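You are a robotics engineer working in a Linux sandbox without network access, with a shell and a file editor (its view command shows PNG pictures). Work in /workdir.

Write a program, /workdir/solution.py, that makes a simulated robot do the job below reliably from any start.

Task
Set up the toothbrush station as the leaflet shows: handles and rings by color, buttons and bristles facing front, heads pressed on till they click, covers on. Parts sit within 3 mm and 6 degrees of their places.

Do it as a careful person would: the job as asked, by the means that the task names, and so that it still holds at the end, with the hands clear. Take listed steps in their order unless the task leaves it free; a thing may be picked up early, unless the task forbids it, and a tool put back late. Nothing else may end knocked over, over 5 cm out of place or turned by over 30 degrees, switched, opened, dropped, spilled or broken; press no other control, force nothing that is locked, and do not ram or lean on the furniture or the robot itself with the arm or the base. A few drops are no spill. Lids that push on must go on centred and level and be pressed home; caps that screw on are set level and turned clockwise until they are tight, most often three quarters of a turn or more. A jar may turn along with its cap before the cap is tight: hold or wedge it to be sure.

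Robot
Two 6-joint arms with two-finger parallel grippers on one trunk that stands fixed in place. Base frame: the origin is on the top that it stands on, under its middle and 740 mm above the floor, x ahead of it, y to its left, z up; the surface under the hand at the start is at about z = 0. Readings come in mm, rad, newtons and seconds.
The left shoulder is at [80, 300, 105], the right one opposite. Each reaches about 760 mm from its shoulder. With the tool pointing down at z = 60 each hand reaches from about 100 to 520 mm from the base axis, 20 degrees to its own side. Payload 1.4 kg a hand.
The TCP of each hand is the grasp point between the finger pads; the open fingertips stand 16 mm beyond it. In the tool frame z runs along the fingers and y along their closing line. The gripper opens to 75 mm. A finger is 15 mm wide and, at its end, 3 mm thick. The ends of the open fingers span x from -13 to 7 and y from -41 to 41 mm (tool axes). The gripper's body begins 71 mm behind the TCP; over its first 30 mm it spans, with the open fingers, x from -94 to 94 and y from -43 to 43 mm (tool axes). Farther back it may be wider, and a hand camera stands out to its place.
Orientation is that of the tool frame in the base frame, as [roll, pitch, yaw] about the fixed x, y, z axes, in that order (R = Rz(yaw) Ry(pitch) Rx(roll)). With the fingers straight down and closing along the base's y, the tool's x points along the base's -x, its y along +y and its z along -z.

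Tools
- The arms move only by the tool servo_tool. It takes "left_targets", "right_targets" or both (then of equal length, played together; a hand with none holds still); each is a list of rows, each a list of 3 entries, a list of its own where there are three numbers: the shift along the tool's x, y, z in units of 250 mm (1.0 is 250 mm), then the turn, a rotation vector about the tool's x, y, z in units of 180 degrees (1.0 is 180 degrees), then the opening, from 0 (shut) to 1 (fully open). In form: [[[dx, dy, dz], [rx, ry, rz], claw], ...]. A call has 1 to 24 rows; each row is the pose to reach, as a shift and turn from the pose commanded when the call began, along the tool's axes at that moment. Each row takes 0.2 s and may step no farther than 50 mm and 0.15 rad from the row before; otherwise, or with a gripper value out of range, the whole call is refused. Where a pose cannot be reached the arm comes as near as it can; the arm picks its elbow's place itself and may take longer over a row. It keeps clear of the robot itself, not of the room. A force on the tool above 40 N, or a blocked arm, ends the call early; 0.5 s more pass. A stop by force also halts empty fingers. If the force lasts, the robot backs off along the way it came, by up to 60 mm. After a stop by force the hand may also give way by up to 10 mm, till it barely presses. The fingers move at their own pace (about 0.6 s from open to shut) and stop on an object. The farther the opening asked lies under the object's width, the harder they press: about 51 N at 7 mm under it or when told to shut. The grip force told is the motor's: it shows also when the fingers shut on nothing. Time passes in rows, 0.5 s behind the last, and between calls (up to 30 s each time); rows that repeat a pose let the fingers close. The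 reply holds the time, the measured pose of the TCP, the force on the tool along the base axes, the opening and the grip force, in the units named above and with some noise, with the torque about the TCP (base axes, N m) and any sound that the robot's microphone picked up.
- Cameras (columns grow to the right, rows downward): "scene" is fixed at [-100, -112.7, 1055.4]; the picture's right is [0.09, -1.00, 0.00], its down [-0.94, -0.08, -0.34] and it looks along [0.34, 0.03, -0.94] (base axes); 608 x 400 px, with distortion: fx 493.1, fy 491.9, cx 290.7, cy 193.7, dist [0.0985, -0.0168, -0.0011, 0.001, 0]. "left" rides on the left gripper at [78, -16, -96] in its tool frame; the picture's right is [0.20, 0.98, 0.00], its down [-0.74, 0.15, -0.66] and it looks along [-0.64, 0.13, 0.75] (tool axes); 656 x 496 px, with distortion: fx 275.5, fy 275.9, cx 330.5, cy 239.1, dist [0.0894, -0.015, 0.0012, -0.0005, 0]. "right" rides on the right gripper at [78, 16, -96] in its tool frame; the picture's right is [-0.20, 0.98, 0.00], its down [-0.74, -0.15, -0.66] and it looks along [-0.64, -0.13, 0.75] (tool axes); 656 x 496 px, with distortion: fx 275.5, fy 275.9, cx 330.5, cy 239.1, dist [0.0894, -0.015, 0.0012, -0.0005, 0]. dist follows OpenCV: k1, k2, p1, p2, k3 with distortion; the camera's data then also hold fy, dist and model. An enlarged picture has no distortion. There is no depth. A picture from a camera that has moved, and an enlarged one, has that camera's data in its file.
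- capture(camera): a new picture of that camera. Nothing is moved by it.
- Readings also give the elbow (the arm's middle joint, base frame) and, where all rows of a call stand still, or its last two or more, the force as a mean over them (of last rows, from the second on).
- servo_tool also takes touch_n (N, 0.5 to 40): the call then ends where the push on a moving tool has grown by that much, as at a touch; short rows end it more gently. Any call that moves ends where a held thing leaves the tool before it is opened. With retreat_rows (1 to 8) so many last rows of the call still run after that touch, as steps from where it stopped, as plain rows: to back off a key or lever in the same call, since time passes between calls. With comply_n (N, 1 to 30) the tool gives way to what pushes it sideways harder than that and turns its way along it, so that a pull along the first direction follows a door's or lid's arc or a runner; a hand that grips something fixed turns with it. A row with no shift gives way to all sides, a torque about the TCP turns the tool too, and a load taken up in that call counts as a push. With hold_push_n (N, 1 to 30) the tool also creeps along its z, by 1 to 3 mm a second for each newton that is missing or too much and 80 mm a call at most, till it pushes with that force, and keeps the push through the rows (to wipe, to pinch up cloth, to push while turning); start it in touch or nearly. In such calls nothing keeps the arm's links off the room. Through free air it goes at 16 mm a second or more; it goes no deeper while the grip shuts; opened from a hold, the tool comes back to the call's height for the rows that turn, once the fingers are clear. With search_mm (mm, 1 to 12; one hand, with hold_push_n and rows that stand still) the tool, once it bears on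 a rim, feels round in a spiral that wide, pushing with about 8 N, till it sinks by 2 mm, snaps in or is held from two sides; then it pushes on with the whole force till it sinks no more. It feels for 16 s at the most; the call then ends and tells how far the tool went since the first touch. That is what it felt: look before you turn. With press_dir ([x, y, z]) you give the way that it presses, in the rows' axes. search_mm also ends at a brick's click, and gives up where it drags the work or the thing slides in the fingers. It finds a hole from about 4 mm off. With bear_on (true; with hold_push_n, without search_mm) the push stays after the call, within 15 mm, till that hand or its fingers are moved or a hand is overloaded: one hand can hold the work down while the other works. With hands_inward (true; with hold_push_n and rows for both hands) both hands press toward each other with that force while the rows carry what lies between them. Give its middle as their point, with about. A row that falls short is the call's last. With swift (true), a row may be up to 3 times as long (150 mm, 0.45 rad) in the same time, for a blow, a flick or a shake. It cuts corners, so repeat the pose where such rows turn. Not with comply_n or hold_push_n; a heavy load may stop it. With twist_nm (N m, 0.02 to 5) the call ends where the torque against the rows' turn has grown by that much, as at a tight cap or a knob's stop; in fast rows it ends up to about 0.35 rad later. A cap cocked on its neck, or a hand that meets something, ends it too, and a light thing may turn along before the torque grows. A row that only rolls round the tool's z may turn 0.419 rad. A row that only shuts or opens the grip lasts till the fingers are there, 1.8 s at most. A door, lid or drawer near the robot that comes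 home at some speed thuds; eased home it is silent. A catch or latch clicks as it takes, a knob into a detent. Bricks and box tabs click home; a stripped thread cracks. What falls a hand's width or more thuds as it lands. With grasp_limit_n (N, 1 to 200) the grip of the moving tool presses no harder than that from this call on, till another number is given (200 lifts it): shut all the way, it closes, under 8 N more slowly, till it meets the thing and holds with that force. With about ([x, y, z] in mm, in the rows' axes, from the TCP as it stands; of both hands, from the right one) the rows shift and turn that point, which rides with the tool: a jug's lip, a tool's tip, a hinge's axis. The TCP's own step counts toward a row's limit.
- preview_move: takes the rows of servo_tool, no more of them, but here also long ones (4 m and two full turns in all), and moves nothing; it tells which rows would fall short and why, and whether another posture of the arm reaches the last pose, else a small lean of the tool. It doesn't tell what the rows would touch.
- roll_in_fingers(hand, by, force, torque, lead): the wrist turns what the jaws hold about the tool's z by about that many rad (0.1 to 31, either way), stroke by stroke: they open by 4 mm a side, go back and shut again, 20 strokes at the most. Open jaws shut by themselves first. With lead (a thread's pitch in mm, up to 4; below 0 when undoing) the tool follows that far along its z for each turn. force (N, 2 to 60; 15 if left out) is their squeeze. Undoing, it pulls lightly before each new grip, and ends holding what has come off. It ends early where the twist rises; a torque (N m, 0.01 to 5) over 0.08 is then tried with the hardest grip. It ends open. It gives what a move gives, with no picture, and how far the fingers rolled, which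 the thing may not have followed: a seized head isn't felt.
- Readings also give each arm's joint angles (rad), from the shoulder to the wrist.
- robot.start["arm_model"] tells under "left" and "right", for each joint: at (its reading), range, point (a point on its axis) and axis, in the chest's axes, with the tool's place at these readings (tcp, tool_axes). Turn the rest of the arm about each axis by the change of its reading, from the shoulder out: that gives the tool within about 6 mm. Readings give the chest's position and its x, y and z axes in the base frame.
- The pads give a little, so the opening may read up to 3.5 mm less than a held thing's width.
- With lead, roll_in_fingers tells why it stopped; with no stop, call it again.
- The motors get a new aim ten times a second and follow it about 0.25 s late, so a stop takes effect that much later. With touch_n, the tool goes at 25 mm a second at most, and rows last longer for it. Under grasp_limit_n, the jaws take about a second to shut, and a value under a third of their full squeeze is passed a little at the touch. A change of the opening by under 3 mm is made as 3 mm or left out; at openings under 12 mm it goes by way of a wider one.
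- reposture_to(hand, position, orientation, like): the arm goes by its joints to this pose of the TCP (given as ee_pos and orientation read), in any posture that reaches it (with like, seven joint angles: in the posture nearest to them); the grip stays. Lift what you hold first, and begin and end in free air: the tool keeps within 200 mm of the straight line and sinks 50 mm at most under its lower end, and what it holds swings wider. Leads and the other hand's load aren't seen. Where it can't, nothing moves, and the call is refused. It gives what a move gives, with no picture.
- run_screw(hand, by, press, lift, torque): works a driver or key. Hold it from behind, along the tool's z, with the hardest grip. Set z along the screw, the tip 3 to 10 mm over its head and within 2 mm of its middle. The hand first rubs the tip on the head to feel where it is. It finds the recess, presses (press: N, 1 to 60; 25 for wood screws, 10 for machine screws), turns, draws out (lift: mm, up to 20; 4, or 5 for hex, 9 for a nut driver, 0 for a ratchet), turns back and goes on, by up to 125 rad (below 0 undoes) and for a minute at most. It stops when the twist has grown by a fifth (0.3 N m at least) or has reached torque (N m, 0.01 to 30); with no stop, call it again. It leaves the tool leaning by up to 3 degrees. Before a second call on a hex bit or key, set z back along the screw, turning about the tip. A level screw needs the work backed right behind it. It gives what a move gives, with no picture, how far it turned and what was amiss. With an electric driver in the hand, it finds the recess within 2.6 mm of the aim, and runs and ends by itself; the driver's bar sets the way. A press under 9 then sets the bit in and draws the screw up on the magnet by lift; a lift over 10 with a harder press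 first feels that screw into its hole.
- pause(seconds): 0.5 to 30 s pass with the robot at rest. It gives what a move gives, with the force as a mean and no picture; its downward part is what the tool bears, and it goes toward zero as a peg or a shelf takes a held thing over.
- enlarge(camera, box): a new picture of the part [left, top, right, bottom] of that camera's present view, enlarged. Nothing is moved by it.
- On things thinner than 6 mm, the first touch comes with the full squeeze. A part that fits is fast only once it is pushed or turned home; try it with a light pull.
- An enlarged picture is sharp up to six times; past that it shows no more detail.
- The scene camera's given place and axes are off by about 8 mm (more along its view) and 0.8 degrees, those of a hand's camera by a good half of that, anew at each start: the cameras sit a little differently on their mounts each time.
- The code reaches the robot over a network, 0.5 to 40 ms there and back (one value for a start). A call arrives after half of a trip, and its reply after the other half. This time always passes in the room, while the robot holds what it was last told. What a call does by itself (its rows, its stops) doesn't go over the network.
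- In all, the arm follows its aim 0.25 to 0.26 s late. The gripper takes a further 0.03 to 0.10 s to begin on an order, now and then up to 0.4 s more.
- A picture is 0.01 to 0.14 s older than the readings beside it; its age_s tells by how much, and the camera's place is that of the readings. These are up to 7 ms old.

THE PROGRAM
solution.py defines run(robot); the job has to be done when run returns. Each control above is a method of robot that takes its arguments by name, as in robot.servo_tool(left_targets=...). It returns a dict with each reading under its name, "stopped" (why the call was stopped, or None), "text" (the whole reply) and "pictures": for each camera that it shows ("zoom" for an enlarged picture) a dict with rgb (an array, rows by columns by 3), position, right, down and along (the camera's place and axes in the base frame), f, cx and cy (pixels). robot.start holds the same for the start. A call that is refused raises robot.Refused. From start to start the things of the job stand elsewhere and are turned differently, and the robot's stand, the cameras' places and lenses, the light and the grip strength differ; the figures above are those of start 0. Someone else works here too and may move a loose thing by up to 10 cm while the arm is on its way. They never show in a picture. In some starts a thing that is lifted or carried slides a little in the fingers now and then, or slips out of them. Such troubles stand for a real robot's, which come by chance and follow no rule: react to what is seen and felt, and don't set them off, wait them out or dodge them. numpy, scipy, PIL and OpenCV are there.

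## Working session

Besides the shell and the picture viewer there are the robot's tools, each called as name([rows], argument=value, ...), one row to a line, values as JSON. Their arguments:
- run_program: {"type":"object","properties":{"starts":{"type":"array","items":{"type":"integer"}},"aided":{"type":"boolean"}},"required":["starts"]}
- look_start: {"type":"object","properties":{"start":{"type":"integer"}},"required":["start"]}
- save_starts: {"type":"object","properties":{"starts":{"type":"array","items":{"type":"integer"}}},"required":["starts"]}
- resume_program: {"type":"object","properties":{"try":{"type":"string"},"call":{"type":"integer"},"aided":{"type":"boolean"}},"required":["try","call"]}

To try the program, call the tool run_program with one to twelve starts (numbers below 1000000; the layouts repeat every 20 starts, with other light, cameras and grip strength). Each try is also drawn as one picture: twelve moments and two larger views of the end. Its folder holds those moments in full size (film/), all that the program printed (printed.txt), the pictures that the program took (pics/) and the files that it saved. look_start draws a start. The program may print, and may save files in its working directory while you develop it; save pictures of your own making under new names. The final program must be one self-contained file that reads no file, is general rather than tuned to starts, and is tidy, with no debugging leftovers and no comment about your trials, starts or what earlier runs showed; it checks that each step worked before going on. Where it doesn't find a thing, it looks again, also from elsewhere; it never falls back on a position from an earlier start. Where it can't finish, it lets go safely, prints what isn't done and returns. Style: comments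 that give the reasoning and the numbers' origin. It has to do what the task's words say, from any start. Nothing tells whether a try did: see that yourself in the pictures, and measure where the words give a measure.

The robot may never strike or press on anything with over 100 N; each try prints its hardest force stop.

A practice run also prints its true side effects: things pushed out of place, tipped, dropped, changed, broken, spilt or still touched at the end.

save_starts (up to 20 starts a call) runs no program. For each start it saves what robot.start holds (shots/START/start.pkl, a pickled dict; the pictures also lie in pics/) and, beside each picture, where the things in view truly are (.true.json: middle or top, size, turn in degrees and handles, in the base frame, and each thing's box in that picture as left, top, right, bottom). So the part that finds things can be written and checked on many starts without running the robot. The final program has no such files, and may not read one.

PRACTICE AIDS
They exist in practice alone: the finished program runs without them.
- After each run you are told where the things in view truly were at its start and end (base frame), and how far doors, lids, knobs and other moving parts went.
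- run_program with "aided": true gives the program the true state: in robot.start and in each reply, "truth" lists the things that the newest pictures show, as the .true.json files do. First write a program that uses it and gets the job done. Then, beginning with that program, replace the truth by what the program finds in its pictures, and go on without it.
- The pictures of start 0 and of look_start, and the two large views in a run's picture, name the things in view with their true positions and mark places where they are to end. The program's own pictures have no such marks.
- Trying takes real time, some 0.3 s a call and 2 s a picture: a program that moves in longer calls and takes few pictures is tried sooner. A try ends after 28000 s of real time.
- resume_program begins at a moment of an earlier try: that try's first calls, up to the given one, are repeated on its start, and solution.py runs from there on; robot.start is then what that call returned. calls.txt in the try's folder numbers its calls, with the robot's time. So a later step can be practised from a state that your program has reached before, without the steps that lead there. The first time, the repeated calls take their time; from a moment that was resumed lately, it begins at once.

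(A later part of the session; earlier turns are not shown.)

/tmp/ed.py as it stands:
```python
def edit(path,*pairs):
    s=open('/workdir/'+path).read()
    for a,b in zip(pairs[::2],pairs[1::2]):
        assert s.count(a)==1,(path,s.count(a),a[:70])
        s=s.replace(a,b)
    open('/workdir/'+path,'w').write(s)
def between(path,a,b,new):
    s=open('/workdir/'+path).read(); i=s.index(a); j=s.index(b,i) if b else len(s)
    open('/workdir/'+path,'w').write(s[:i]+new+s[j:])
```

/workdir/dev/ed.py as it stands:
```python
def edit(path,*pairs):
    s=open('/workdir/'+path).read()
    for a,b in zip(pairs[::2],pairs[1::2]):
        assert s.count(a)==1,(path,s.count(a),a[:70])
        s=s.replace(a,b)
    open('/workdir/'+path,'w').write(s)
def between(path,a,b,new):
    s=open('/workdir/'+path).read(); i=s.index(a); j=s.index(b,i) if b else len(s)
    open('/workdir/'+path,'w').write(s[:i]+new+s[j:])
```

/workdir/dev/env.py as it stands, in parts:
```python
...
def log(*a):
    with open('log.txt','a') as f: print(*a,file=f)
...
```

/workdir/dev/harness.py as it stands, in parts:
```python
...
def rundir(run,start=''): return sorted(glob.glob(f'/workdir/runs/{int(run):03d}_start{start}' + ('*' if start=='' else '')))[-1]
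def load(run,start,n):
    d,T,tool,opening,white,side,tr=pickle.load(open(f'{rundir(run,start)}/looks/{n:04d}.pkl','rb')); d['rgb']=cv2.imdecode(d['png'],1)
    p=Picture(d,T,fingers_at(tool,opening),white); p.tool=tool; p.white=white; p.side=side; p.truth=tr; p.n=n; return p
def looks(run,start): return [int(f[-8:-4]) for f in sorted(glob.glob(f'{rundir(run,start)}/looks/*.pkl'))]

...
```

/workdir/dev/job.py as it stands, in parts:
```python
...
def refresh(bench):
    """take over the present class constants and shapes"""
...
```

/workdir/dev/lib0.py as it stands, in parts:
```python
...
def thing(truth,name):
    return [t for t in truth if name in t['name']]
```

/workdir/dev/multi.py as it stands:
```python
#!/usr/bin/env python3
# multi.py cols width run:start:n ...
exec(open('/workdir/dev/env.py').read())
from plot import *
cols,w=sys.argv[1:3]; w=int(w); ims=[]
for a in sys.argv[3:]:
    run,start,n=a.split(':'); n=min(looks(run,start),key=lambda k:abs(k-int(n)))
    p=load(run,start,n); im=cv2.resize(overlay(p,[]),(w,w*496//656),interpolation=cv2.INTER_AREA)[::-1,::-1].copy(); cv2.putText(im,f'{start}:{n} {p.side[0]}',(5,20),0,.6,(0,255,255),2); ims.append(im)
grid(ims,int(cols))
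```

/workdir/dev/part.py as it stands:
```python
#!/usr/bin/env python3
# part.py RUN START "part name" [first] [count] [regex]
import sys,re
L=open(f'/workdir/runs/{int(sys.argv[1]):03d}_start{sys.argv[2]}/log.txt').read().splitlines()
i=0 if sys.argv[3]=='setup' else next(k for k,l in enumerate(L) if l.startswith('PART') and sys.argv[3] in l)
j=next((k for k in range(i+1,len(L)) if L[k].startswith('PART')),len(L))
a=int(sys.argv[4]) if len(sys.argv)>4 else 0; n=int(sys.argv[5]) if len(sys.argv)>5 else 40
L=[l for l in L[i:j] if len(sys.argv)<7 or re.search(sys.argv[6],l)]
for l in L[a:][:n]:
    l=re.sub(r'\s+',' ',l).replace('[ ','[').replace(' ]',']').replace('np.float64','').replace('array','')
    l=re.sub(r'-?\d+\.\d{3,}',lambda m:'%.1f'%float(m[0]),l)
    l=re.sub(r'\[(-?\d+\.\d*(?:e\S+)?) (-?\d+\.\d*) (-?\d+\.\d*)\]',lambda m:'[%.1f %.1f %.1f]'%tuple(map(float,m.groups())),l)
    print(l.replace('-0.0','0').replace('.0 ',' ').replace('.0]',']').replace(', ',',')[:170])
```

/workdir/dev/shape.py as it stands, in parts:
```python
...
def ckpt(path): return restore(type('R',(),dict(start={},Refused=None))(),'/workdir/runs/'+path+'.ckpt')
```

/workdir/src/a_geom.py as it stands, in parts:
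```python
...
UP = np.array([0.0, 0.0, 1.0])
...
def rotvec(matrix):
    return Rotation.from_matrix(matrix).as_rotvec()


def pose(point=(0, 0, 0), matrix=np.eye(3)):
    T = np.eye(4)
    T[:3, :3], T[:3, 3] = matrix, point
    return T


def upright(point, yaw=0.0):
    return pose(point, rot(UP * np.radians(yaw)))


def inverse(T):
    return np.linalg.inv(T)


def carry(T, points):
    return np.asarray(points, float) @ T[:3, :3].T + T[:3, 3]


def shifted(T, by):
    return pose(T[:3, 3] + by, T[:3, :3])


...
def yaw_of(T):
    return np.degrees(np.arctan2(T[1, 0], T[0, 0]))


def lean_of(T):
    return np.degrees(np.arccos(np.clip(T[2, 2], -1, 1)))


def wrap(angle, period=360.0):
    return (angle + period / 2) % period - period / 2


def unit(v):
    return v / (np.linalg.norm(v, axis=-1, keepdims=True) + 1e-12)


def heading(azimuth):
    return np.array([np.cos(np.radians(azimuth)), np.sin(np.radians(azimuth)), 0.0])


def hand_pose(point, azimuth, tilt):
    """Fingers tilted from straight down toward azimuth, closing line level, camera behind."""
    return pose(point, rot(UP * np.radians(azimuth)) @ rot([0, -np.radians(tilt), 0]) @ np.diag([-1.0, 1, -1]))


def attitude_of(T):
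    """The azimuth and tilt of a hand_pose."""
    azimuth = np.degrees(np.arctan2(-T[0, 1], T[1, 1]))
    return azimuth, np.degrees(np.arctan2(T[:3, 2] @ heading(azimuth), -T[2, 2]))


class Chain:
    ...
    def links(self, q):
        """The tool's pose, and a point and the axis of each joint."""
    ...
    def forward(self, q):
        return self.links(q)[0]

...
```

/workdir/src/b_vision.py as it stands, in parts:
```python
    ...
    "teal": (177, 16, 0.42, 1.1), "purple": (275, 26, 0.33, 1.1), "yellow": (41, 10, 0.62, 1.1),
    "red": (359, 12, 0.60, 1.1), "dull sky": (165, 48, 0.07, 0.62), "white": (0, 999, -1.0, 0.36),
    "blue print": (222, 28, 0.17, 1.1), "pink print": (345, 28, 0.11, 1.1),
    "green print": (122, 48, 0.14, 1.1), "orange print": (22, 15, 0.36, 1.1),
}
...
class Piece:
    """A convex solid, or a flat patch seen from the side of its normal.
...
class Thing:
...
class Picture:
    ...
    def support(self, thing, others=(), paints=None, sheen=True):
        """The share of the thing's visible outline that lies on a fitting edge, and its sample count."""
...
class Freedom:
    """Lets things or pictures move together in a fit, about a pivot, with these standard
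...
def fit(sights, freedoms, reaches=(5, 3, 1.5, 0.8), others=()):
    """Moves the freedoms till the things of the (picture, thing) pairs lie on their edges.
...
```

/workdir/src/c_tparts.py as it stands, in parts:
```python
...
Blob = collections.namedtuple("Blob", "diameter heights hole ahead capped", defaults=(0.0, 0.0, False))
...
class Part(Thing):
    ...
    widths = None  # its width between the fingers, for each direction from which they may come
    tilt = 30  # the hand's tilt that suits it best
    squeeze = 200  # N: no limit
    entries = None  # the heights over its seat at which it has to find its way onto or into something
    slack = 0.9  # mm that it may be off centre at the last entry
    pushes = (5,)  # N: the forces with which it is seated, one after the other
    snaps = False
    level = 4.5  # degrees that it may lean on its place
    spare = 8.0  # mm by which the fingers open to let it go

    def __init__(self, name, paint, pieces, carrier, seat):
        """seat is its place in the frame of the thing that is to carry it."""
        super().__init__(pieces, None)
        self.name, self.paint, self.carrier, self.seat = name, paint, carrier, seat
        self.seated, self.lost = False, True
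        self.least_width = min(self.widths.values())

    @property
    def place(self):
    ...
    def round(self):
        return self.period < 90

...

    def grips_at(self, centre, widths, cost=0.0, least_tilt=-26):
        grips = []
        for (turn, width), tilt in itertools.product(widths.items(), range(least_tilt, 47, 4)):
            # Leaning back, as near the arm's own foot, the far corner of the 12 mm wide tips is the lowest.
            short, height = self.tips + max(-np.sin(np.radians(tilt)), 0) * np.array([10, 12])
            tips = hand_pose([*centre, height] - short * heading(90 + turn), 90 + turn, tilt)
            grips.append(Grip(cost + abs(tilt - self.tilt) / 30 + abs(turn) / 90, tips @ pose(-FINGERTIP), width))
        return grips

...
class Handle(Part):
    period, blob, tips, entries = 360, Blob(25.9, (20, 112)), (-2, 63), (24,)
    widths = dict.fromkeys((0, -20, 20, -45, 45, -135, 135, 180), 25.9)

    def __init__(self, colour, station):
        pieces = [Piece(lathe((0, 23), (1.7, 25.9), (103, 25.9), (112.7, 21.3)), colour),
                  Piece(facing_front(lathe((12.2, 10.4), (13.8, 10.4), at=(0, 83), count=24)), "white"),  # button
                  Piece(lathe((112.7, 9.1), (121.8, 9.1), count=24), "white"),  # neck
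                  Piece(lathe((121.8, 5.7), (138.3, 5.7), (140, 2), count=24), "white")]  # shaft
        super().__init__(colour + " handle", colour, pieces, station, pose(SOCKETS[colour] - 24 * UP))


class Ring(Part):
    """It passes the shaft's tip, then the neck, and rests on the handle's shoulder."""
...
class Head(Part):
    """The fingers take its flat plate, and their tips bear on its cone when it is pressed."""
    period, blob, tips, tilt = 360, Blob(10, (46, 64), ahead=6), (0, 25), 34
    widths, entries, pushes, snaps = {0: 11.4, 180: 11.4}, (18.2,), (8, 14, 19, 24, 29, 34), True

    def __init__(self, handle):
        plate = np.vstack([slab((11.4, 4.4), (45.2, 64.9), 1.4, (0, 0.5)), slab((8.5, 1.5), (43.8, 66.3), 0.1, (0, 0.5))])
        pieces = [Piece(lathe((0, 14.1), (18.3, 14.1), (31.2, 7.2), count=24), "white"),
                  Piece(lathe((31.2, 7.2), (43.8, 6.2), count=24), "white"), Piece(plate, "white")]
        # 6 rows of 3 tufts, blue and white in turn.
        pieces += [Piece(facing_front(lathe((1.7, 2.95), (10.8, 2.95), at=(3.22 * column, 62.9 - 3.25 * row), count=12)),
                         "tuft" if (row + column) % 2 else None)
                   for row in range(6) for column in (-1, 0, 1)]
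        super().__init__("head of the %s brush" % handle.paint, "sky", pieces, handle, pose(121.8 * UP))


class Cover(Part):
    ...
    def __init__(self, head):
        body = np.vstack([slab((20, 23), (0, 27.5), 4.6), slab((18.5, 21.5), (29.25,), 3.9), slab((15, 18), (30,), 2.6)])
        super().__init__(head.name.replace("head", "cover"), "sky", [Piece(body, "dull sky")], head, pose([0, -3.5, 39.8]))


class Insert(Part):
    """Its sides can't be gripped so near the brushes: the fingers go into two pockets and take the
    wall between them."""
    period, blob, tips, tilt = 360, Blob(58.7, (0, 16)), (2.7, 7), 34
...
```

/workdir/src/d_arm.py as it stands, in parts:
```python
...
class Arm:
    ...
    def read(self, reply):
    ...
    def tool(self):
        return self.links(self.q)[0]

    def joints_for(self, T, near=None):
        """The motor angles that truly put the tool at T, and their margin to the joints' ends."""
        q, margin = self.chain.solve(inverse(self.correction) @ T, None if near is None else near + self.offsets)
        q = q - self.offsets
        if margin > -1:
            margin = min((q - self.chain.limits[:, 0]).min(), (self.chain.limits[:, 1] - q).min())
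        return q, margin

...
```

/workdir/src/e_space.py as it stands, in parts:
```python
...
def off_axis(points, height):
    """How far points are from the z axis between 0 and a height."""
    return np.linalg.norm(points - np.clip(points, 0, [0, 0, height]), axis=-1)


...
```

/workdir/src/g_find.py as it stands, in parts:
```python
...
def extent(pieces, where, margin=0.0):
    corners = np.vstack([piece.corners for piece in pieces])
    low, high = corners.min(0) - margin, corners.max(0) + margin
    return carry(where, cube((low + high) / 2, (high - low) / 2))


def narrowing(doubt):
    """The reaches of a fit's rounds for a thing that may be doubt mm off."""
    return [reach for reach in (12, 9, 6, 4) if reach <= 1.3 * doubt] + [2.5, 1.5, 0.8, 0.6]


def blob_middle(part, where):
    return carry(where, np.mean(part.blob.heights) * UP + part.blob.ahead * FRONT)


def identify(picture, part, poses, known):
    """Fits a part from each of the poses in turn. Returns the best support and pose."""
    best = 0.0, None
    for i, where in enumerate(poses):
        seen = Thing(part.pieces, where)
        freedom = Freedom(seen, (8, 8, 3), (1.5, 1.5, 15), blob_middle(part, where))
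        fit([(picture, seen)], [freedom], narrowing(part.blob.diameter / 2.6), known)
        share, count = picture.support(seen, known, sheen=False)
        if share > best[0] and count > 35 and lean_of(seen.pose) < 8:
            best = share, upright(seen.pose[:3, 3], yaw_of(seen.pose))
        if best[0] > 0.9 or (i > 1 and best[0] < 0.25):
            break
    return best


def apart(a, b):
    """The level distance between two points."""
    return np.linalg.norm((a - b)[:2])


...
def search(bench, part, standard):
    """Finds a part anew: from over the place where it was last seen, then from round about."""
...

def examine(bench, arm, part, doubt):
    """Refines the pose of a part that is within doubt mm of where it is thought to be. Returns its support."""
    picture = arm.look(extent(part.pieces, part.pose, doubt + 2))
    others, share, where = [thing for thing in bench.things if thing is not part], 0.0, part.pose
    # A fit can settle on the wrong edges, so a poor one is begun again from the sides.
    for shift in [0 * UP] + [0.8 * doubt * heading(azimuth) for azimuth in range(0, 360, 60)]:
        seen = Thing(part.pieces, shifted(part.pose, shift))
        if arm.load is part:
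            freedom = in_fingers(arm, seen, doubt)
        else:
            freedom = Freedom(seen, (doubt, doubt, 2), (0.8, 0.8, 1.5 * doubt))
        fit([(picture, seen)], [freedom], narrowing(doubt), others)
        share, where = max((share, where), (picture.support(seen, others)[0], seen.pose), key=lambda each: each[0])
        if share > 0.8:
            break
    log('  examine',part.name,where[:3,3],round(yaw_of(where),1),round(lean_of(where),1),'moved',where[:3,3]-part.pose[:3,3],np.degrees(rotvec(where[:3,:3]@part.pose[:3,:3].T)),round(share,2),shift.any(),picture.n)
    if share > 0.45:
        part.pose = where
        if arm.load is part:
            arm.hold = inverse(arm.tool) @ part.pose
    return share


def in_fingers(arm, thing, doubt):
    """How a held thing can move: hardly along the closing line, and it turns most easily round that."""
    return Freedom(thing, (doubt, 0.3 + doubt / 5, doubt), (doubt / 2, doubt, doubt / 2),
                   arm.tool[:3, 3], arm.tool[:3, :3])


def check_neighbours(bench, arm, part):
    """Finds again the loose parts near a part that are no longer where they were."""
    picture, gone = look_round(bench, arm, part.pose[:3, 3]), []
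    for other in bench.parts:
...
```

```bash
cd /workdir; cat > /tmp/t3.py <<'E'
exec(open('/workdir/dev/env.py').read())
import re
s=int(sys.argv[1]); b=ckpt(f'029_start{s}/setup'); n0=b.left.robot.n
L=open(f'runs/029_start{s}/log.txt').read().splitlines()
ns=[int(l.split()[-1]) for l in L if l.startswith('  round')]
ns+=[n for n in looks(29,s) if n<n0]
import json
t0=json.load(open(glob.glob(f'shots/{s}/pics/*scene.true.json')[0]))
def things_of(tr):
    out=[]
    for t in tr or []:
        c=np.array(t['centre'],float); nm=t['name']
        if t.get('tilt',0)>3: continue
        col=next((k for k in COLOURS if k in nm),None)
        if 'handle' in nm: out.append(Thing(Handle(col,None).pieces,upright(c-70*UP,t['yaw'])))
        elif 'ring' in nm and col: out.append(Thing(Ring(Handle(col,None)).pieces,upright(c-4.45*UP,t['yaw'])))
        elif 'cover' in nm: out.append(Thing(b.covers[0].pieces,upright(c-15*UP,t['yaw'])))
        elif 'station' in nm: out.append(Thing(STATION,upright(c-18*UP,t['yaw'])))
        elif 'insert' in nm: out.append(Thing(b.sundries[0].pieces,upright(c-8*UP,t['yaw'])))
    return out
data=[]; arm=b.left; arm.correction=np.eye(4)
for n in sorted(set(ns)):
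    if n<=n0: continue
    p=load(29,s,n)
    if p.side!='left' or p.lens is None: continue
    T=things_of(p.truth); q,m=arm.joints_for(p.tool); P0=p.pose.copy(); best=None
    near=[t for t in T if np.linalg.norm(t.pose[:3,3]-p.eye)<380]
    if not near: continue
    ref=b.handles[0].pose[:3,3]-[x['centre'] for x in (t0 if isinstance(t0,list) else t0['things']) if 'blue' in x['name'] and 'handle' in x['name']][0]+70*UP
    p.pose=shifted(P0,-ref); 
    for h in p.hand: h.pose=shifted(h.pose,-ref)
    f=Freedom([p]+p.hand,15,2,p.tool[:3,3]-ref); sd=fit([(p,t) for t in near],[f],(14,11,8,5,3,2,1,1),T)[0]
    sure=[t for t in near if p.support(t,T)[0]>0.65]
    if len(sure)>=2: data.append((n,q,p.pose.copy(),sd,len(sure)))
pickle.dump(data,open(f'/tmp/sight{s}.pkl','wb')); print(s,len(data))
E
(python3 /tmp/t3.py 13; python3 /tmp/t3.py 5) & (python3 /tmp/t3.py 4; python3 /tmp/t3.py 1); wait
cat > /tmp/t4.py <<'E'
exec(open('/workdir/dev/env.py').read())
for s in (13,5,4,1):
    b=ckpt(f'029_start{s}/setup'); arm=b.left; D=pickle.load(open(f'/tmp/sight{s}.pkl','rb')); ch=arm.chain
    def tools(x,mode):
        out=[]
        for n,q,P,sd,k in D:
            off=arm.offsets+x[:6]*(mode>0)
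            if mode>1:
                T,pts,ax=ch.links(q+off); com=[(pts[1]+pts[2])/2,(pts[2]+pts[3])/2,carry(T,[-30,0,-120])]; ms=[0.8,0.8,1.2]
                tq=np.array([sum(m*np.cross(c-pts[j],-UP*9.81)@ax[j]/1000 for i,(m,c) in enumerate(zip(ms,com)) if j<=[1,2,5][i]) for j in range(6)])
                off=off+tq*x[18:24]
            mount=pose(FINGERTIP+x[9:12]*(mode>0),rot(x[6:9]*(mode>0)))@pose(-FINGERTIP)@arm.mount
            W=pose(x[12:15],rot(x[15:18]*[0,0,1]))
            A=W@ch.forward(q+off); B=P@inverse(mount)
            out.append(np.r_[A[:3,3]-B[:3,3],np.degrees(rotvec(A[:3,:3]@B[:3,:3].T))])
        return np.array(out)
    for mode in (0,1,2):
        sp=np.r_[[.05]*6,[.01]*3,[.5]*3,[30]*3,[.1]*3,[.003,.003,.003,.03,.03,.03]]
        W=np.array([1/np.hypot(d[3],[1,1,1,.3,.3,.3]) for d in D])
        r=least_squares(lambda x:np.r_[(tools(x*sp,mode)*W).ravel(),x],np.zeros(24),loss='soft_l1',max_nfev=15)
        e=tools(r.x*sp,mode); d=np.linalg.norm(e[:,:3],axis=1)
        print(s,mode,len(D),'mm p50/p90/max',np.percentile(d,[50,90,100]),'deg',np.percentile(np.linalg.norm(e[:,3:],axis=1),[50,90]),'doff',np.degrees(r.x[:6]*.05),'W',(r.x*sp)[12:15],(r.x*sp)[18:]*1000 if mode>1 else '')
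E
python3 /tmp/t4.py
```

```text
4 15
13 25
1 18
5 21
13 0 25 mm p50/p90/max [6.03 9.46 9.86] deg [1.21 2.34] doff [0. 0. 0. 0. 0. 0.] W [-8.49  0.96  1.47] 
13 1 25 mm p50/p90/max [2.23 5.47 6.95] deg [0.73 1.35] doff [ 0.52 -0.65  0.91 -0.93 -0.18  2.14] W [-9.99  8.17  2.19] 
13 2 25 mm p50/p90/max [1.59 3.96 5.87] deg [0.74 1.52] doff [ 0.56 -1.96  1.75 -1.46  0.15  2.27] W [-9.77  7.81  4.09] [ 0.    4.2  -0.55 10.62  9.65  4.27]
5 0 21 mm p50/p90/max [2.05 3.59 4.72] deg [0.84 1.38] doff [0. 0. 0. 0. 0. 0.] W [6.6  2.1  1.79] 
5 1 21 mm p50/p90/max [1.24 2.07 3.61] deg [0.38 0.89] doff [ 0.24 -1.18  0.11  0.25 -0.21  0.57] W [ 8.49  3.8  -2.04] 
5 2 21 mm p50/p90/max [1.11 2.28 3.27] deg [0.4 0.9] doff [ 0.22 -1.32  0.15  0.25 -0.26  0.53] W [ 8.96  3.61 -1.55] [-0.    0.42  0.32  4.06 30.34  1.18]
4 0 15 mm p50/p90/max [2.11 4.9  9.7 ] deg [0.98 1.53] doff [0. 0. 0. 0. 0. 0.] W [-4.37 -1.81  2.82] 
4 1 15 mm p50/p90/max [1.17 5.04 9.45] deg [0.79 1.41] doff [-0.23 -0.83  0.28  0.44 -0.15  0.04] W [-2.29 -3.85  1.43] 
4 2 15 mm p50/p90/max [1.   4.98 9.36] deg [0.74 1.41] doff [-0.22 -0.75  0.37  0.51 -0.09  0.08] W [-2.34 -3.78  1.52] [ 0.   -0.14 -0.6   2.04 22.52  0.21]
1 0 18 mm p50/p90/max [1.7  3.51 7.46] deg [0.74 1.23] doff [0. 0. 0. 0. 0. 0.] W [-11.5   -0.55   1.05] 
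1 1 18 mm p50/p90/max [1.09 2.93 7.34] deg [0.52 1.04] doff [ 0.33 -0.72  0.72 -0.5   0.04  0.62] W [-10.39   1.76   1.17] 
1 2 18 mm p50/p90/max [1.07 2.97 7.41] deg [0.5  1.01] doff [ 0.32 -0.89  0.78 -0.41  0.06  0.59] W [-10.26   1.63   1.04] [ 0.    0.44 -0.09 -2.03  3.83  0.92]
```

```bash
cd /workdir; python3 dev/part.py 29 8 "blue ring" 0 9 "watch|measure|thread|post"; echo; python3 dev/part.py 29 12 "cover of the orange" 0 9 "watch|measure|thread|post"; echo;  python3 dev/part.py 29 13 "cover of the blue" 0 9 "watch|measure|thread|post"; echo; python3 dev/part.py 29 1 "" 0 0; grep -n -B8 "station can't be found" runs/029_start1/log.txt | grep -E "watch|measure|TROUBLE|PART|post" | cut -c1-200; grep -n -B5 "station can't be found" runs/029_start10/log.txt | grep -E "watch|measure|TROUBLE|PART|post" | cut -c1-200
```

```text
 post 403 (2.0,([242.66,-154.16,228.23]),((42.7),(44.0)))
 watch [-0.7 0 3.7] 0.98 304
 measure [3 1.1 48.1] [0.9 0.5 -0.3] moved [-0.7 0.1 1] [1.7 -1.2 -2] [0 0 0] [2.7 -0.7 -2.9] [[0.99,0.17],[0.3,0.99]] 306
 measure [-1.4 -0.3 25.4] [0.2 0.1 -0.5] moved [0 0 0.1] [-0.5 -0.6 1.1] [0 0 0] [-0.3 -0.3 0.2] [[0.95,0.13],[0.34,1]] 312
 thread 27.3 [0.2 24.3] [-0.9 1.8 -1.7]
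 measure [-0.5 0 24.5] [0 -0.7 0.9] moved [0 0 0] [-0.4 0 -0.2] [0 0 0] [-0.7 0 -0.2] [[0.98,0.12],[0.3,1]] 315
 thread 27.3 [0.8 24.1] [-1.2 2.2 -1.8]
 measure [-2.9 7.9 23.9] [1.5 1.2 -0.2] moved [-0.1 0 0.1] [1.4 0.4 0.3] [0.1 0 0] [-0.6 0.7 -0.3] [[0.94,0.19],[0.2,0.17]] 322
 measure [-3.6 6.8 21.4] [1.7 0.8 -0.1] moved [-0.1 0 0.1] [1.7 -0.1 1.8] [0.1 0 0.1] [0.1 -0.1 0.3] [[0.94,0.13],[0.31,0.14]] 328

 post 567 (1.65,([26.79,-116.69,307.98]),((76.0),(56.0)))
 watch [0.7 -2 -1.6] 0.88 805
 measure [-2.1 -3.6 45.7] [0.5 -0.1 0.5] moved [0 0.2 0.1] [-0.3 -2.1 1.8] [0 0 0] [-0.7 -2.8 2.3] [[0.97,0.99],[0.0,0],[0.82,0],[0.9,0.9]] 807
 measure [0.1 0.5 29.2] [-0.4 0.4 0] moved [-0.2 0 0.3] [0.1 0 0.4] [0 0 0] [-0.1 0 0.5] [[0.98,1],[0.0,0],[0.0,0],[0.89,0.83]] 810
 thread 26.5 [5.3 26.9] [0.4 -0.2 1.9]
 measure [-0.2 1.6 26.8] [2.2 1 -0.1] moved [-0.1 0 0.1] [0.5 -0.7 0.1] [0 0 0] [0.2 -0.1 -0.2] [[1.0,0.96],[0.0,0],[0.0,0],[0.9,0.58]] 813
 thread 26.5 [1.9 26.6] [-1.9 1.9 -0.3]
 measure [-0.1 1.2 27] [1.9 1 0] moved [0 0 0] [0.1 -0.4 -0.4] [0 0 0] [-0.3 -0.3 0] [[0.98,0.95],[0.0,0],[0.0,0],[0.91,0.79]] 816
 thread 26.5 [3.7 27.6] [-0.1 1.4 2.3]

 post 214 ((0.62),([440.56,-18.48,238.31]),((96.5),(56.0)))
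 watch [5.1 -0.8 4.9] 0.9 586
 measure [1.4 3.9 52.7] [0.4 0 -0.2] moved [1.2 -0.2 -1.5] [-0.3 1.7 -4.1] [0 0 0] [4 -2.3 -2.6] [[0.92,0.65],[0.0,0],[0.0,0],[0.26,0.89]] 588
 measure [-1.4 0.6 27.4] [-0.9 0.4 -1.8] moved [-0.3 0 0] [-0.7 -0.5 0.8] [0 0 0] [0.5 -0.9 1.1] [[0.97,0.7],[0.0,0],[0.0,0],[0.31,0.84]] 594
 measure [2.3 -2.5 26.6] [-0.1 0.7 1.8] moved [-0.1 0 0.1] [-0.2 -0.2 0.6] [0 0 0] [0.2 0.6 0.2] [[0.98,0.73],[0.0,0],[0.0,0],[0.29,0.91]] 599
 measure [0.7 0.3 29.6] [-0.9 0.3 -2] moved [0.1 -0.1 -0.3] [-0.1 -0.2 -0.5] [0 0 0] [1.2 -0.8 -0.1] [[0.97,0.8],[0.0,0],[0.0,0],[0.28,0.86]] 604
 thread 26.5 [2.8 27.] [-0.7 0.9 0.4]
 measure [-1.9 -1.6 26.2] [-0.9 2.5 2.2] moved [-0.3 0.2 0.5] [-0.7 -0.5 0.6] [0 0 0] [-0.4 0.9 -0.3] [[0.98,0.76],[0.0,0],[0.0,0],[0.31,0.3]] 607
 thread 26.5 [3.3 26.6] [-1.8 2.2 -1]

374-  post 441 (2.0, array([ 157.42, -160.22,  308.35]), (np.float64(39.52507242151974), np.float64(56.0)))
375-  watch [ 2.1   5.74 11.13] 0.17 637
376:  TROUBLE the station can't be found 647
579-  post 108 (np.float64(1.63), array([ 152.45, -142.51,   97.93]), (np.float64(22.77188033985662), np.float64(56.00000000000001)))
580-  watch [-7.56 -2.19  3.05] 0.42 1171
581:  TROUBLE the station can't be found 1181
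590-  post 121 (np.float64(1.63), array([ 152.63, -142.57,   97.93]), (np.float64(22.838588753429335), np.float64(56.0)))
591-  watch [-5.03 -1.72  2.73] 0.43 1202
592:  TROUBLE the station can't be found 1212
601-  post 108 (np.float64(1.63), array([ 152.51, -142.53,   97.93]), (np.float64(22.792841090661412), np.float64(56.0)))
602-  watch [-7.09 -2.39  3.11] 0.36 1231
603:  TROUBLE the station can't be found 1241
```

```bash
cd /workdir; grep -n "STOP call 691" runs/029_start3/log.txt | cut -c1-400; cat > /tmp/t5.py <<'E'
exec(open('/workdir/dev/env.py').read())
def terms(arm,q):
    ch=arm.chain; camera, palm = carry(ch.forward(q), [CAMERAS[arm.side].middle, [-36, 0, -39]]) - ch.base
    return np.array([off_axis(camera, 95) - 83, off_axis(palm, 110) - 140, np.linalg.norm(camera - np.clip(camera, [-25, -100, 0], [45, 100, 35])) - 41]),camera
b=ckpt('029_start3/p14'); arm=b.left; arm.correction=np.eye(4); p=load(29,3,690); print(np.degrees(arm.offsets))
for d in (0,-15,-31,-45):
    T=shifted(p.tool,d*UP); q,m=arm.joints_for(T); print(d,T[:3,3],attitude_of(T),terms(arm,q),terms(arm,q+arm.offsets))
p=load(29,3,692); print(p.tool[:3,3],attitude_of(p.tool))
b=ckpt('029_start13/p12'); arm=b.left; arm.correction=np.eye(4); p=load(29,13,791); print(np.degrees(arm.offsets))
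for d in (0,-9,-14):
    T=shifted(p.tool,d*UP); q,m=arm.joints_for(T); print(d,T[:3,3],attitude_of(T),q,terms(arm,q),terms(arm,q+arm.offsets))
print(arm.chain.limits.T)
E
python3 /tmp/t5.py; python3 dev/multi.py 3 500 29:3:689 29:3:690 29:3:692
```

```text
409:   STOP call 691 left stopped in row 4 (left hand): the force on the tool passed its limit at 40 N (the readings are from after the stop); the commanded pose is now the measured one [233.65 292.11  49.3 ] [-1.  -0.8  1.5]
[-0.11 -0.54  0.12 -2.2  -0.21 -1.02]
0 [233.4  285.24  71.41] (np.float64(65.46100529406353), np.float64(41.8078259078091)) (array([112.24,  30.58,  67.42]), array([ 128.2 , -147.26,   85.98])) (array([117.62,  35.52,  72.94]), array([ 132.49, -150.64,   87.57]))
-15 [233.4  285.24  56.41] (np.float64(65.46100529406353), np.float64(41.8078259078091)) (array([112.14,  29.84,  61.13]), array([ 128.11, -147.2 ,   70.98])) (array([117.62,  34.92,  66.85]), array([ 132.49, -150.64,   72.57]))
-31 [233.4  285.24  40.41] (np.float64(65.46100529406353), np.float64(41.8078259078091)) (array([112.04,  29.74,  56.53]), array([ 128.02, -147.14,   54.96])) (array([117.62,  34.92,  62.37]), array([ 132.49, -150.64,   56.57]))
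-45 [233.4  285.24  26.41] (np.float64(65.46100529406353), np.float64(41.8078259078091)) (array([111.94,  29.66,  54.56]), array([ 127.93, -147.09,   40.95])) (array([117.62,  34.92,  60.38]), array([ 132.49, -150.64,   42.57]))
[233.65 292.11  49.3 ] (np.float64(64.56521348090544), np.float64(43.24457911626918))
[-1.36  1.09 -0.99 -1.44 -4.14  0.52]
0 [189.52 379.52  50.79] (np.float64(1.0966424802484709), np.float64(-6.634419542448897)) [-0.38 -0.18  2.31  1.14  1.68 -0.39] (array([24.2 , 39.25, 96.87]), array([ 41.85,  60.64, 172.87])) (array([22.25, 47.88, 91.03]), array([ 48.77,  59.32, 166.98]))
-9 [189.52 379.52  41.79] (np.float64(1.0966424802484709), np.float64(-6.634419542448897)) [-0.38 -0.17  2.34  1.1   1.68 -0.39] (array([17.9 , 39.26, 87.93]), array([ 41.86,  60.64, 163.93])) (array([16.32, 47.88, 82.04]), array([ 48.77,  59.32, 157.98]))
-14 [189.52 379.52  36.79] (np.float64(1.0966424802484709), np.float64(-6.634419542448897)) [-0.38 -0.16  2.36  1.07  1.68 -0.39] (array([14.57, 39.26, 82.96]), array([ 41.86,  60.64, 158.96])) (array([13.22, 47.88, 77.04]), array([ 48.77,  59.32, 152.98]))
[[-2.58 -1.54  0.03 -1.54  0.03 -2.06]
 [ 3.02  2.06  3.05  1.54  3.11  2.06]]
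```

View /workdir/v/a.png

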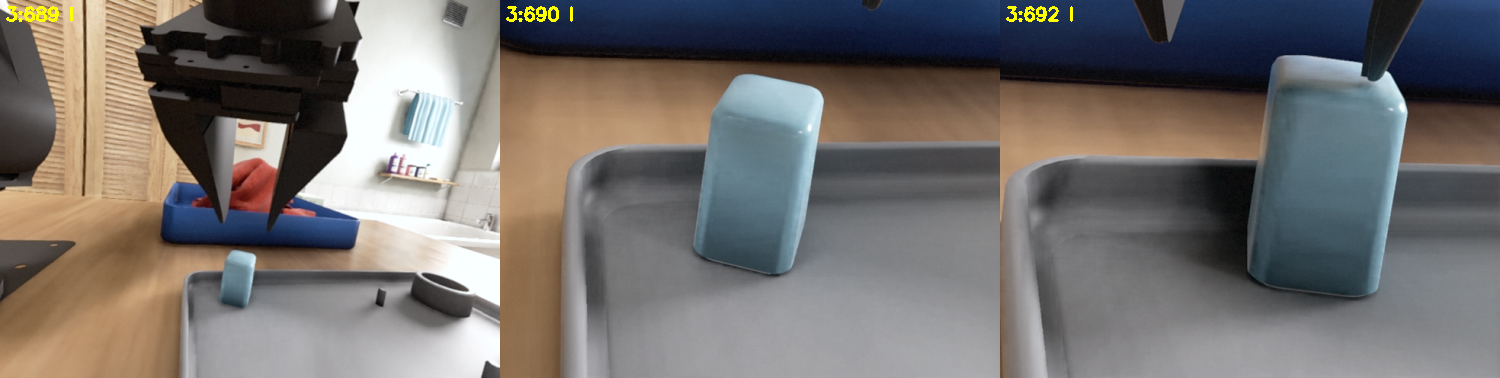

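```bash
cd /workdir; cat > /tmp/t5.py <<'E'
exec(open('/workdir/dev/env.py').read())
b=ckpt('029_start3/p14'); arm=b.left; arm.correction=np.eye(4)
last=None
for n in looks(29,3):
    d=pickle.load(open(f'runs/029_start3/looks/{n:04d}.pkl','rb'))
    for t in d[-1] or []:
        if 'cover' in t['name'] and t['centre'][1]>255 and t['centre'][2]<60:
            k=(t['name'],tuple(np.round(t['centre'])),t['yaw'])
            if k!=last: print(n,k,t['tilt']); last=k
p=load(29,3,690)
for d in (0,-15,-31,-45):
    T=shifted(p.tool,d*UP); q,m=arm.joints_for(T); print(q,m,arm.links(q)[1][2:].round().tolist())
print(b.right.tool[:3,3],b.right.links(b.right.q)[1][2:].round().tolist())
E
python3 /tmp/t5.py; sed -n 684,696p runs/029_start3/calls.txt
```

```text
3 ('bristle cover', (np.float64(227.0), np.float64(295.0), np.float64(19.0)), -26.0) 0
301 ('bristle cover', (np.float64(228.0), np.float64(293.0), np.float64(19.0)), -26.0) 0
349 ('bristle cover', (np.float64(227.0), np.float64(293.0), np.float64(19.0)), -26.0) 0
395 ('bristle cover', (np.float64(228.0), np.float64(293.0), np.float64(19.0)), -26.0) 0
534 ('bristle cover', (np.float64(229.0), np.float64(292.0), np.float64(19.0)), -26.0) 0
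692 ('bristle cover', (np.float64(239.0), np.float64(296.0), np.float64(19.0)), -15.0) 0
[ 0.55 -0.34  2.38  1.26  2.3   1.74] 0.27180598824683067 [[-1.0, 337.0, 353.0], [210.0, 209.0, 298.0], [236.0, 193.0, 220.0], [212.0, 235.0, 198.0]]
[ 0.55 -0.33  2.43  1.2   2.3   1.74] 0.3150756385707709 [[3.0, 335.0, 354.0], [210.0, 209.0, 283.0], [236.0, 193.0, 205.0], [212.0, 235.0, 183.0]]
[ 0.55 -0.3   2.48  1.12  2.3   1.74] 0.31507565127472437 [[8.0, 331.0, 357.0], [210.0, 209.0, 267.0], [236.0, 193.0, 189.0], [212.0, 235.0, 167.0]]
[ 0.55 -0.27  2.52  1.05  2.3   1.74] 0.31507558561468096 [[14.0, 328.0, 359.0], [210.0, 209.0, 253.0], [236.0, 193.0, 175.0], [212.0, 235.0, 153.0]]
[  76.18 -113.54  312.03] [[91.0, -445.0, 309.0], [48.0, -274.0, 489.0], [29.0, -194.0, 472.0], [46.0, -191.0, 422.0]]
684 767.0 s enlarge
685 772.1 s servo_tool
686 772.1 s capture
687 772.3 s enlarge
688 777.1 s servo_tool
689 777.1 s capture
690 777.1 s enlarge
691 778.6 s servo_tool
692 778.7 s enlarge
693 779.9 s servo_tool
694 784.5 s servo_tool
695 784.5 s capture
696 784.6 s enlarge
```

```bash
cd /workdir; cat > /tmp/e2.py <<'E'
exec(open('/workdir/dev/ed.py').read())
edit('src/b_vision.py','''"white": (0, 999, -1.0, 0.36),
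''','''"white": (0, 999, -1.0, 0.36),
    "button": (0, 999, -1.0, 0.30),
''')
edit('src/c_tparts.py',
'''    spare = 8.0  # mm by which the fingers open to let it go
''','''    spare = 8.0  # mm by which the fingers open to let it go
    mark = None  # the paint of the small pieces that tell its front
''',
'''    widths = dict.fromkeys((0, -20, 20, -45, 45, -135, 135, 180), 25.9)
''','''    widths, mark = dict.fromkeys((0, -20, 20, -45, 45, -135, 135, 180), 25.9), "button"
''',
'''at=(0, 83), count=24)), "white"),  # button''','''at=(0, 83), count=24)), "button"),''',
'''    period, blob, tips, tilt = 360, Blob(10, (46, 64), ahead=6), (0, 25), 34
''','''    period, blob, tips, tilt, mark = 360, Blob(10, (46, 64), ahead=6), (0, 25), 34, "tuft"
''',
'''    def grips_at(self, centre, widths, cost=0.0, least_tilt=-26):
        grips = []
''','''    def grips_at(self, centre, widths, cost=0.0, least_tilt=-26, higher=0.0):
        grips = []
''',
'''            tips = hand_pose([*centre, height] - short''','''            tips = hand_pose([*centre, height + higher] - short''',
'''[Piece(body, "dull sky")], head, pose([0, -3.5, 39.8]))
''','''[Piece(body, "dull sky")], head, pose([0, -3.5, 39.8]))

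    def grips(self):
        """Taken higher up, the fingers clear the tray's rim and the camera the table at a greater tilt."""
        return super().grips() + self.grips_at((0, 0), self.widths, 0.3, 30, higher=8)
''')
between('src/g_find.py','def identify(','def apart(','''def find_front(picture, part, where, others, freedom):
    """A fit can lay a part's outline well and yet miss the marks on its front. The part is then tried in
    all turns, each time with a new freedom(thing). Returns the best pose."""
    def rating(seen):
        marks = picture.support(seen, others, [part.mark])[0]
        return marks + picture.support(seen, others)[0], marks, seen.pose

    best = rating(Thing(part.pieces, where))
    # 12 degrees are under 3 mm at the marks, which a reach of 1.5 mm spans.
    for turn in sorted(range(-180, 180, 12), key=abs):
        if best[1] > 0.7:
            break
        seen = Thing(part.pieces, where @ upright((0, 0, 0), turn))
        if (seen.pose[:3, :3] @ FRONT) @ unit((picture.eye - where[:3, 3]) * [1, 1, 0]) > -0.1:
            fit([(picture, seen)], [freedom(seen)], (1.5, 1.5, 0.8, 0.6), others)
            rival = rating(seen)
            best = rival if rival[0] > best[0] + 0.1 and rival[1] > 0.4 else best
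    return best[2]


def identify(picture, part, poses, known):
    """Fits a part from each of the poses in turn. Returns the best support and pose."""
    def freedom(thing):
        return Freedom(thing, (8, 8, 3), (1.5, 1.5, 15), blob_middle(part, thing.pose))

    def rating(where):
        share, count = picture.support(Thing(part.pieces, where), known, sheen=False)
        return share * (count > 35 and lean_of(where) < 8)

    share, where = 0.0, poses[0]
    for i, guess in enumerate(poses):
        seen = Thing(part.pieces, guess)
        fit([(picture, seen)], [freedom(seen)], narrowing(part.blob.diameter / 2.6), known)
        share, where = max((share, where), (rating(seen.pose), seen.pose), key=first)
        if share > 0.9 or (i > 1 and share < 0.25):
            break
    if part.mark and share > 0.4:
        where = find_front(picture, part, where, known, freedom)
        share = rating(where)
    return share, upright(where[:3, 3], yaw_of(where))


''')
edit('src/a_geom.py','''def hand_pose(''','''def first(entry):
    return entry[0]


def hand_pose(''')
between('src/g_find.py','def examine(','def in_fingers(','''def examine(bench, arm, part, doubt):
    """Refines the pose of a part that is within doubt mm of where it is thought to be, or that has slid
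    down in the fingers. Returns its support."""
    def freedom(thing):
        return in_fingers(arm, thing, doubt) if held else Freedom(thing, (doubt, doubt, 2), (0.8, 0.8, 1.5 * doubt))

    def rating(where):
        return picture.support(Thing(part.pieces, where), others)[0]

    held, others = arm.load is part, [thing for thing in bench.things if thing is not part]
    drops = [-drop * UP for drop in np.arange(0, min(31, part.height - part.tips[1]) if held else 1, 5)]
    picture = arm.look(np.vstack([extent(part.pieces, shifted(part.pose, drop), doubt + 2) for drop in drops]))
    share, where = 0.0, part.pose
    # A fit can settle on the wrong edges, so a poor one is begun again from elsewhere.
    for shift in drops + [0.8 * doubt * heading(azimuth) for azimuth in range(0, 360, 60)]:
        seen = Thing(part.pieces, shifted(part.pose, shift))
        fit([(picture, seen)], [freedom(seen)], narrowing(doubt), others)
        share, where = max((share, where), (rating(seen.pose), seen.pose), key=first)
        if share > 0.85:
            break
    if part.mark and share > 0.4:
        where = find_front(picture, part, where, others, freedom)
        share = rating(where)
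    log('  examine',part.name,where[:3,3],round(yaw_of(where),1),round(lean_of(where),1),'moved',where[:3,3]-part.pose[:3,3],np.degrees(rotvec(where[:3,:3]@part.pose[:3,:3].T)),round(share,2),shift.any(),picture.n)
    if share > 0.45:
        part.pose = where
        if held:
            arm.hold = inverse(arm.tool) @ part.pose
    return share


''')
E
python3 /tmp/e2.py; cat > dev/reex.py <<'E'
# re-run examine on saved pictures: reex.py RUN "starts" regex [yaw perturbation]
exec(open('/workdir/dev/env.py').read())
import re
run=int(sys.argv[1]); pert=float(sys.argv[4]) if len(sys.argv)>4 else 0
lines=[]
def log(*a): lines.append(a)
for s in sys.argv[2].split():
    L=open(f'{rundir(run,s)}/log.txt').read().splitlines(); b=ckpt(f'{run:03d}_start{s}/setup'); refresh(b); out=[]
    for i,l in enumerate(L):
        m=re.match(r'\s*examine (.*?) \[(.*?)\] (\S+) (\S+) moved \[(.*?)\] \[(.*?)\] (\S+) (\S+) (\d+)',l)
        if not m or not re.search(sys.argv[3],m[1]): continue
        part=next(p for p in b.parts if p.name==m[1]); pos,mv,tr=(np.array(m[k].split(),float) for k in (2,5,6)); pic=load(run,s,int(m[9]))
        held=L[i-1].startswith('  gripped'); arm=b.left if pic.side=='left' else b.right
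        class A:
            load=part if held else None; tool=pic.tool
            def look(s,*a): return pic
        class B: things=[]
        part.pose=upright(pos-mv,float(m[3])-tr[2]+pert); t=time.time()
        sh=examine(B,A(),part,7 if L[i-1].startswith(('  round','  scan')) else 3)
        dy=wrap(yaw_of(part.pose)-float(m[3])); dp=np.linalg.norm(part.pose[:3,3]-pos)
        mk=pic.support(part,[],[part.mark])[0] if part.mark else 1
        if abs(dy)>4 or dp>2 or sh<0.7 or mk<0.6: out.append(f"{m[9]}{'h'*held} {m[7]}>{sh:.2f} m{mk:.2f} yaw {float(m[3]):.0f}>{yaw_of(part.pose):.0f} dz{part.pose[2,3]-pos[2]:.0f} {time.time()-t:.0f}s")
        else: out.append(None)
    print(s,len(out),'; '.join(filter(None,out)),flush=True)
E
(python3 dev/reex.py 29 "1 2 3 4 5 6" handle 90 > /tmp/o1 &  python3 dev/reex.py 29 "7 8 10 11 12 13" handle 90 > /tmp/o2; wait); cat /tmp/o1 /tmp/o2
```

```text
1 12 126h 0.85>0.85 m0.00 yaw -91>-1 dz-0 1s; 160h 0.91>0.89 m0.00 yaw -91>-1 dz0 1s; 190h 0.86>0.88 m0.00 yaw -91>-1 dz0 1s; 228h 0.87>0.86 m0.00 yaw -91>-1 dz1 1s
2 16 139h 0.95>0.90 m0.52 yaw -89>-143 dz-0 1s; 171h 0.54>0.91 m1.00 yaw -89>-83 dz-20 0s; 211 0.49>0.59 m0.00 yaw -120>-35 dz-4 1s; 229h 0.91>0.89 m0.63 yaw -112>-117 dz-0 1s; 279h 0.88>0.85 m0.00 yaw -89>1 dz0 1s; 322h 0.9>0.87 m0.00 yaw -89>1 dz-0 1s
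3 12 120h 0.8>0.76 m0.00 yaw -90>0 dz1 1s; 150h 0.85>0.81 m0.00 yaw -90>1 dz0 1s; 182h 0.81>0.76 m0.00 yaw -90>1 dz0 1s; 222h 0.86>0.85 m0.00 yaw -90>0 dz-0 1s
4 12 116 0.89>0.76 m0.00 yaw -91>-1 dz0 1s; 121h 0.82>0.75 m0.41 yaw -91>-97 dz-0 1s; 153h 0.8>0.80 m0.00 yaw -92>-1 dz0 1s; 191 0.92>0.77 m0.43 yaw -92>-94 dz0 1s; 197h 0.83>0.77 m0.00 yaw -92>-2 dz-0 1s; 224 0.82>0.92 m0.95 yaw 4>-92 dz-0 0s; 226 0.78>0.79 m0.92 yaw 4>-88 dz-0 1s; 231h 0.76>0.85 m0.00 yaw 4>94 dz0 1s
5 16 125h 0.48>0.96 m1.00 yaw -87>-93 dz-21 0s; 172 0.57>0.64 m0.00 yaw 180>-89 dz-1 1s; 190h 0.82>0.79 m0.72 yaw 176>-118 dz-0 1s; 238h 0.85>0.85 m0.00 yaw -87>3 dz0 1s; 273h 0.86>0.86 m0.00 yaw -87>3 dz0 1s; 308h 0.89>0.84 m0.00 yaw -87>3 dz-1 1s
6 12 107h 0.82>0.78 m0.90 yaw -89>-167 dz0 1s; 137h 0.86>0.91 m0.00 yaw -89>1 dz-0 1s; 169h 0.87>0.84 m0.00 yaw -89>2 dz0 1s; 201h 0.88>0.84 m0.00 yaw -89>1 dz0 1s
7 12 107h 0.82>0.77 m0.00 yaw -89>2 dz0 1s; 141h 0.86>0.89 m0.00 yaw -88>2 dz0 1s; 172h 0.9>0.89 m0.00 yaw -88>2 dz0 1s; 203h 0.9>0.89 m0.00 yaw -88>2 dz0 1s
8 12 159 0.76>0.66 m0.02 yaw -89>1 dz1 1s; 163h 0.77>0.77 m0.00 yaw -90>1 dz-0 1s; 194 0.87>0.67 m1.00 yaw -90>-89 dz0 0s; 198h 0.81>0.81 m0.00 yaw -90>-0 dz0 1s; 236h 0.85>0.79 m0.00 yaw -89>1 dz-0 1s; 267 0.82>0.68 m0.00 yaw -90>1 dz0 1s; 271h 0.79>0.80 m0.00 yaw -89>1 dz0 1s
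10 16 135 0.82>0.76 m0.46 yaw -91>-90 dz-1 1s; 139h 0.82>0.78 m0.00 yaw -91>-1 dz0 1s; 170h 0.85>0.82 m0.00 yaw -92>-2 dz1 1s; 208 0.91>0.77 m0.44 yaw -92>-94 dz-0 1s; 214h 0.81>0.78 m0.00 yaw -92>-2 dz0 1s; 246 0.9>0.75 m0.43 yaw -91>-90 dz-0 1s; 252h 0.43>0.76 m0.00 yaw -92>-1 dz-24 1s; 450 0.88>0.78 m1.00 yaw -90>-91 dz-0 1s; 461 0.81>0.90 m0.92 yaw -90>-1 dz-0 0s; 467h 0.8>0.73 m0.41 yaw -92>-97 dz-2 1s
11 20 136 0.81>0.72 m0.00 yaw -93>-3 dz0 1s; 140h 0.39>0.74 m0.10 yaw -93>-3 dz-24 1s; 228 0.44>0.52 m0.00 yaw -120>-33 dz1 1s; 246h 0.98>0.93 m0.70 yaw -118>-64 dz-0 0s; 249 0.87>0.82 m0.73 yaw -149>-87 dz-0 0s; 266h 0.72>0.65 m0.48 yaw -149>-155 dz-0 1s; 312h 0.81>0.80 m0.00 yaw -93>-3 dz-0 1s; 340 0.82>0.73 m0.03 yaw -94>-3 dz1 1s; 346h 0.88>0.83 m0.00 yaw -94>-4 dz0 1s; 372 0.77>0.84 m1.00 yaw 178>-92 dz-0 0s; 374 0.76>0.78 m0.95 yaw 179>-94 dz1 0s; 378h 0.66>0.79 m0.80 yaw 179>-91 dz0 0s
12 12 147h 0.89>0.87 m0.00 yaw -91>-1 dz0 1s; 190h 0.92>0.92 m0.00 yaw -91>-1 dz0 1s; 231h 0.87>0.88 m0.00 yaw -91>-2 dz0 1s; 278h 0.88>0.89 m0.00 yaw -91>-1 dz0 1s
13 12 131h 0.92>0.92 m0.00 yaw -91>-1 dz-0 1s; 163h 0.9>0.87 m0.63 yaw -91>-25 dz0 1s; 195h 0.91>0.91 m0.00 yaw -91>-1 dz0 1s; 233h 0.92>0.89 m0.00 yaw -91>-1 dz0 1s
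```

```bash
cd /workdir; python3 dev/multi.py 4 400 29:1:126 29:6:107 29:13:163 29:8:159 29:11:136 29:4:116 29:4:224 29:11:372
```

```text
(no output)
```

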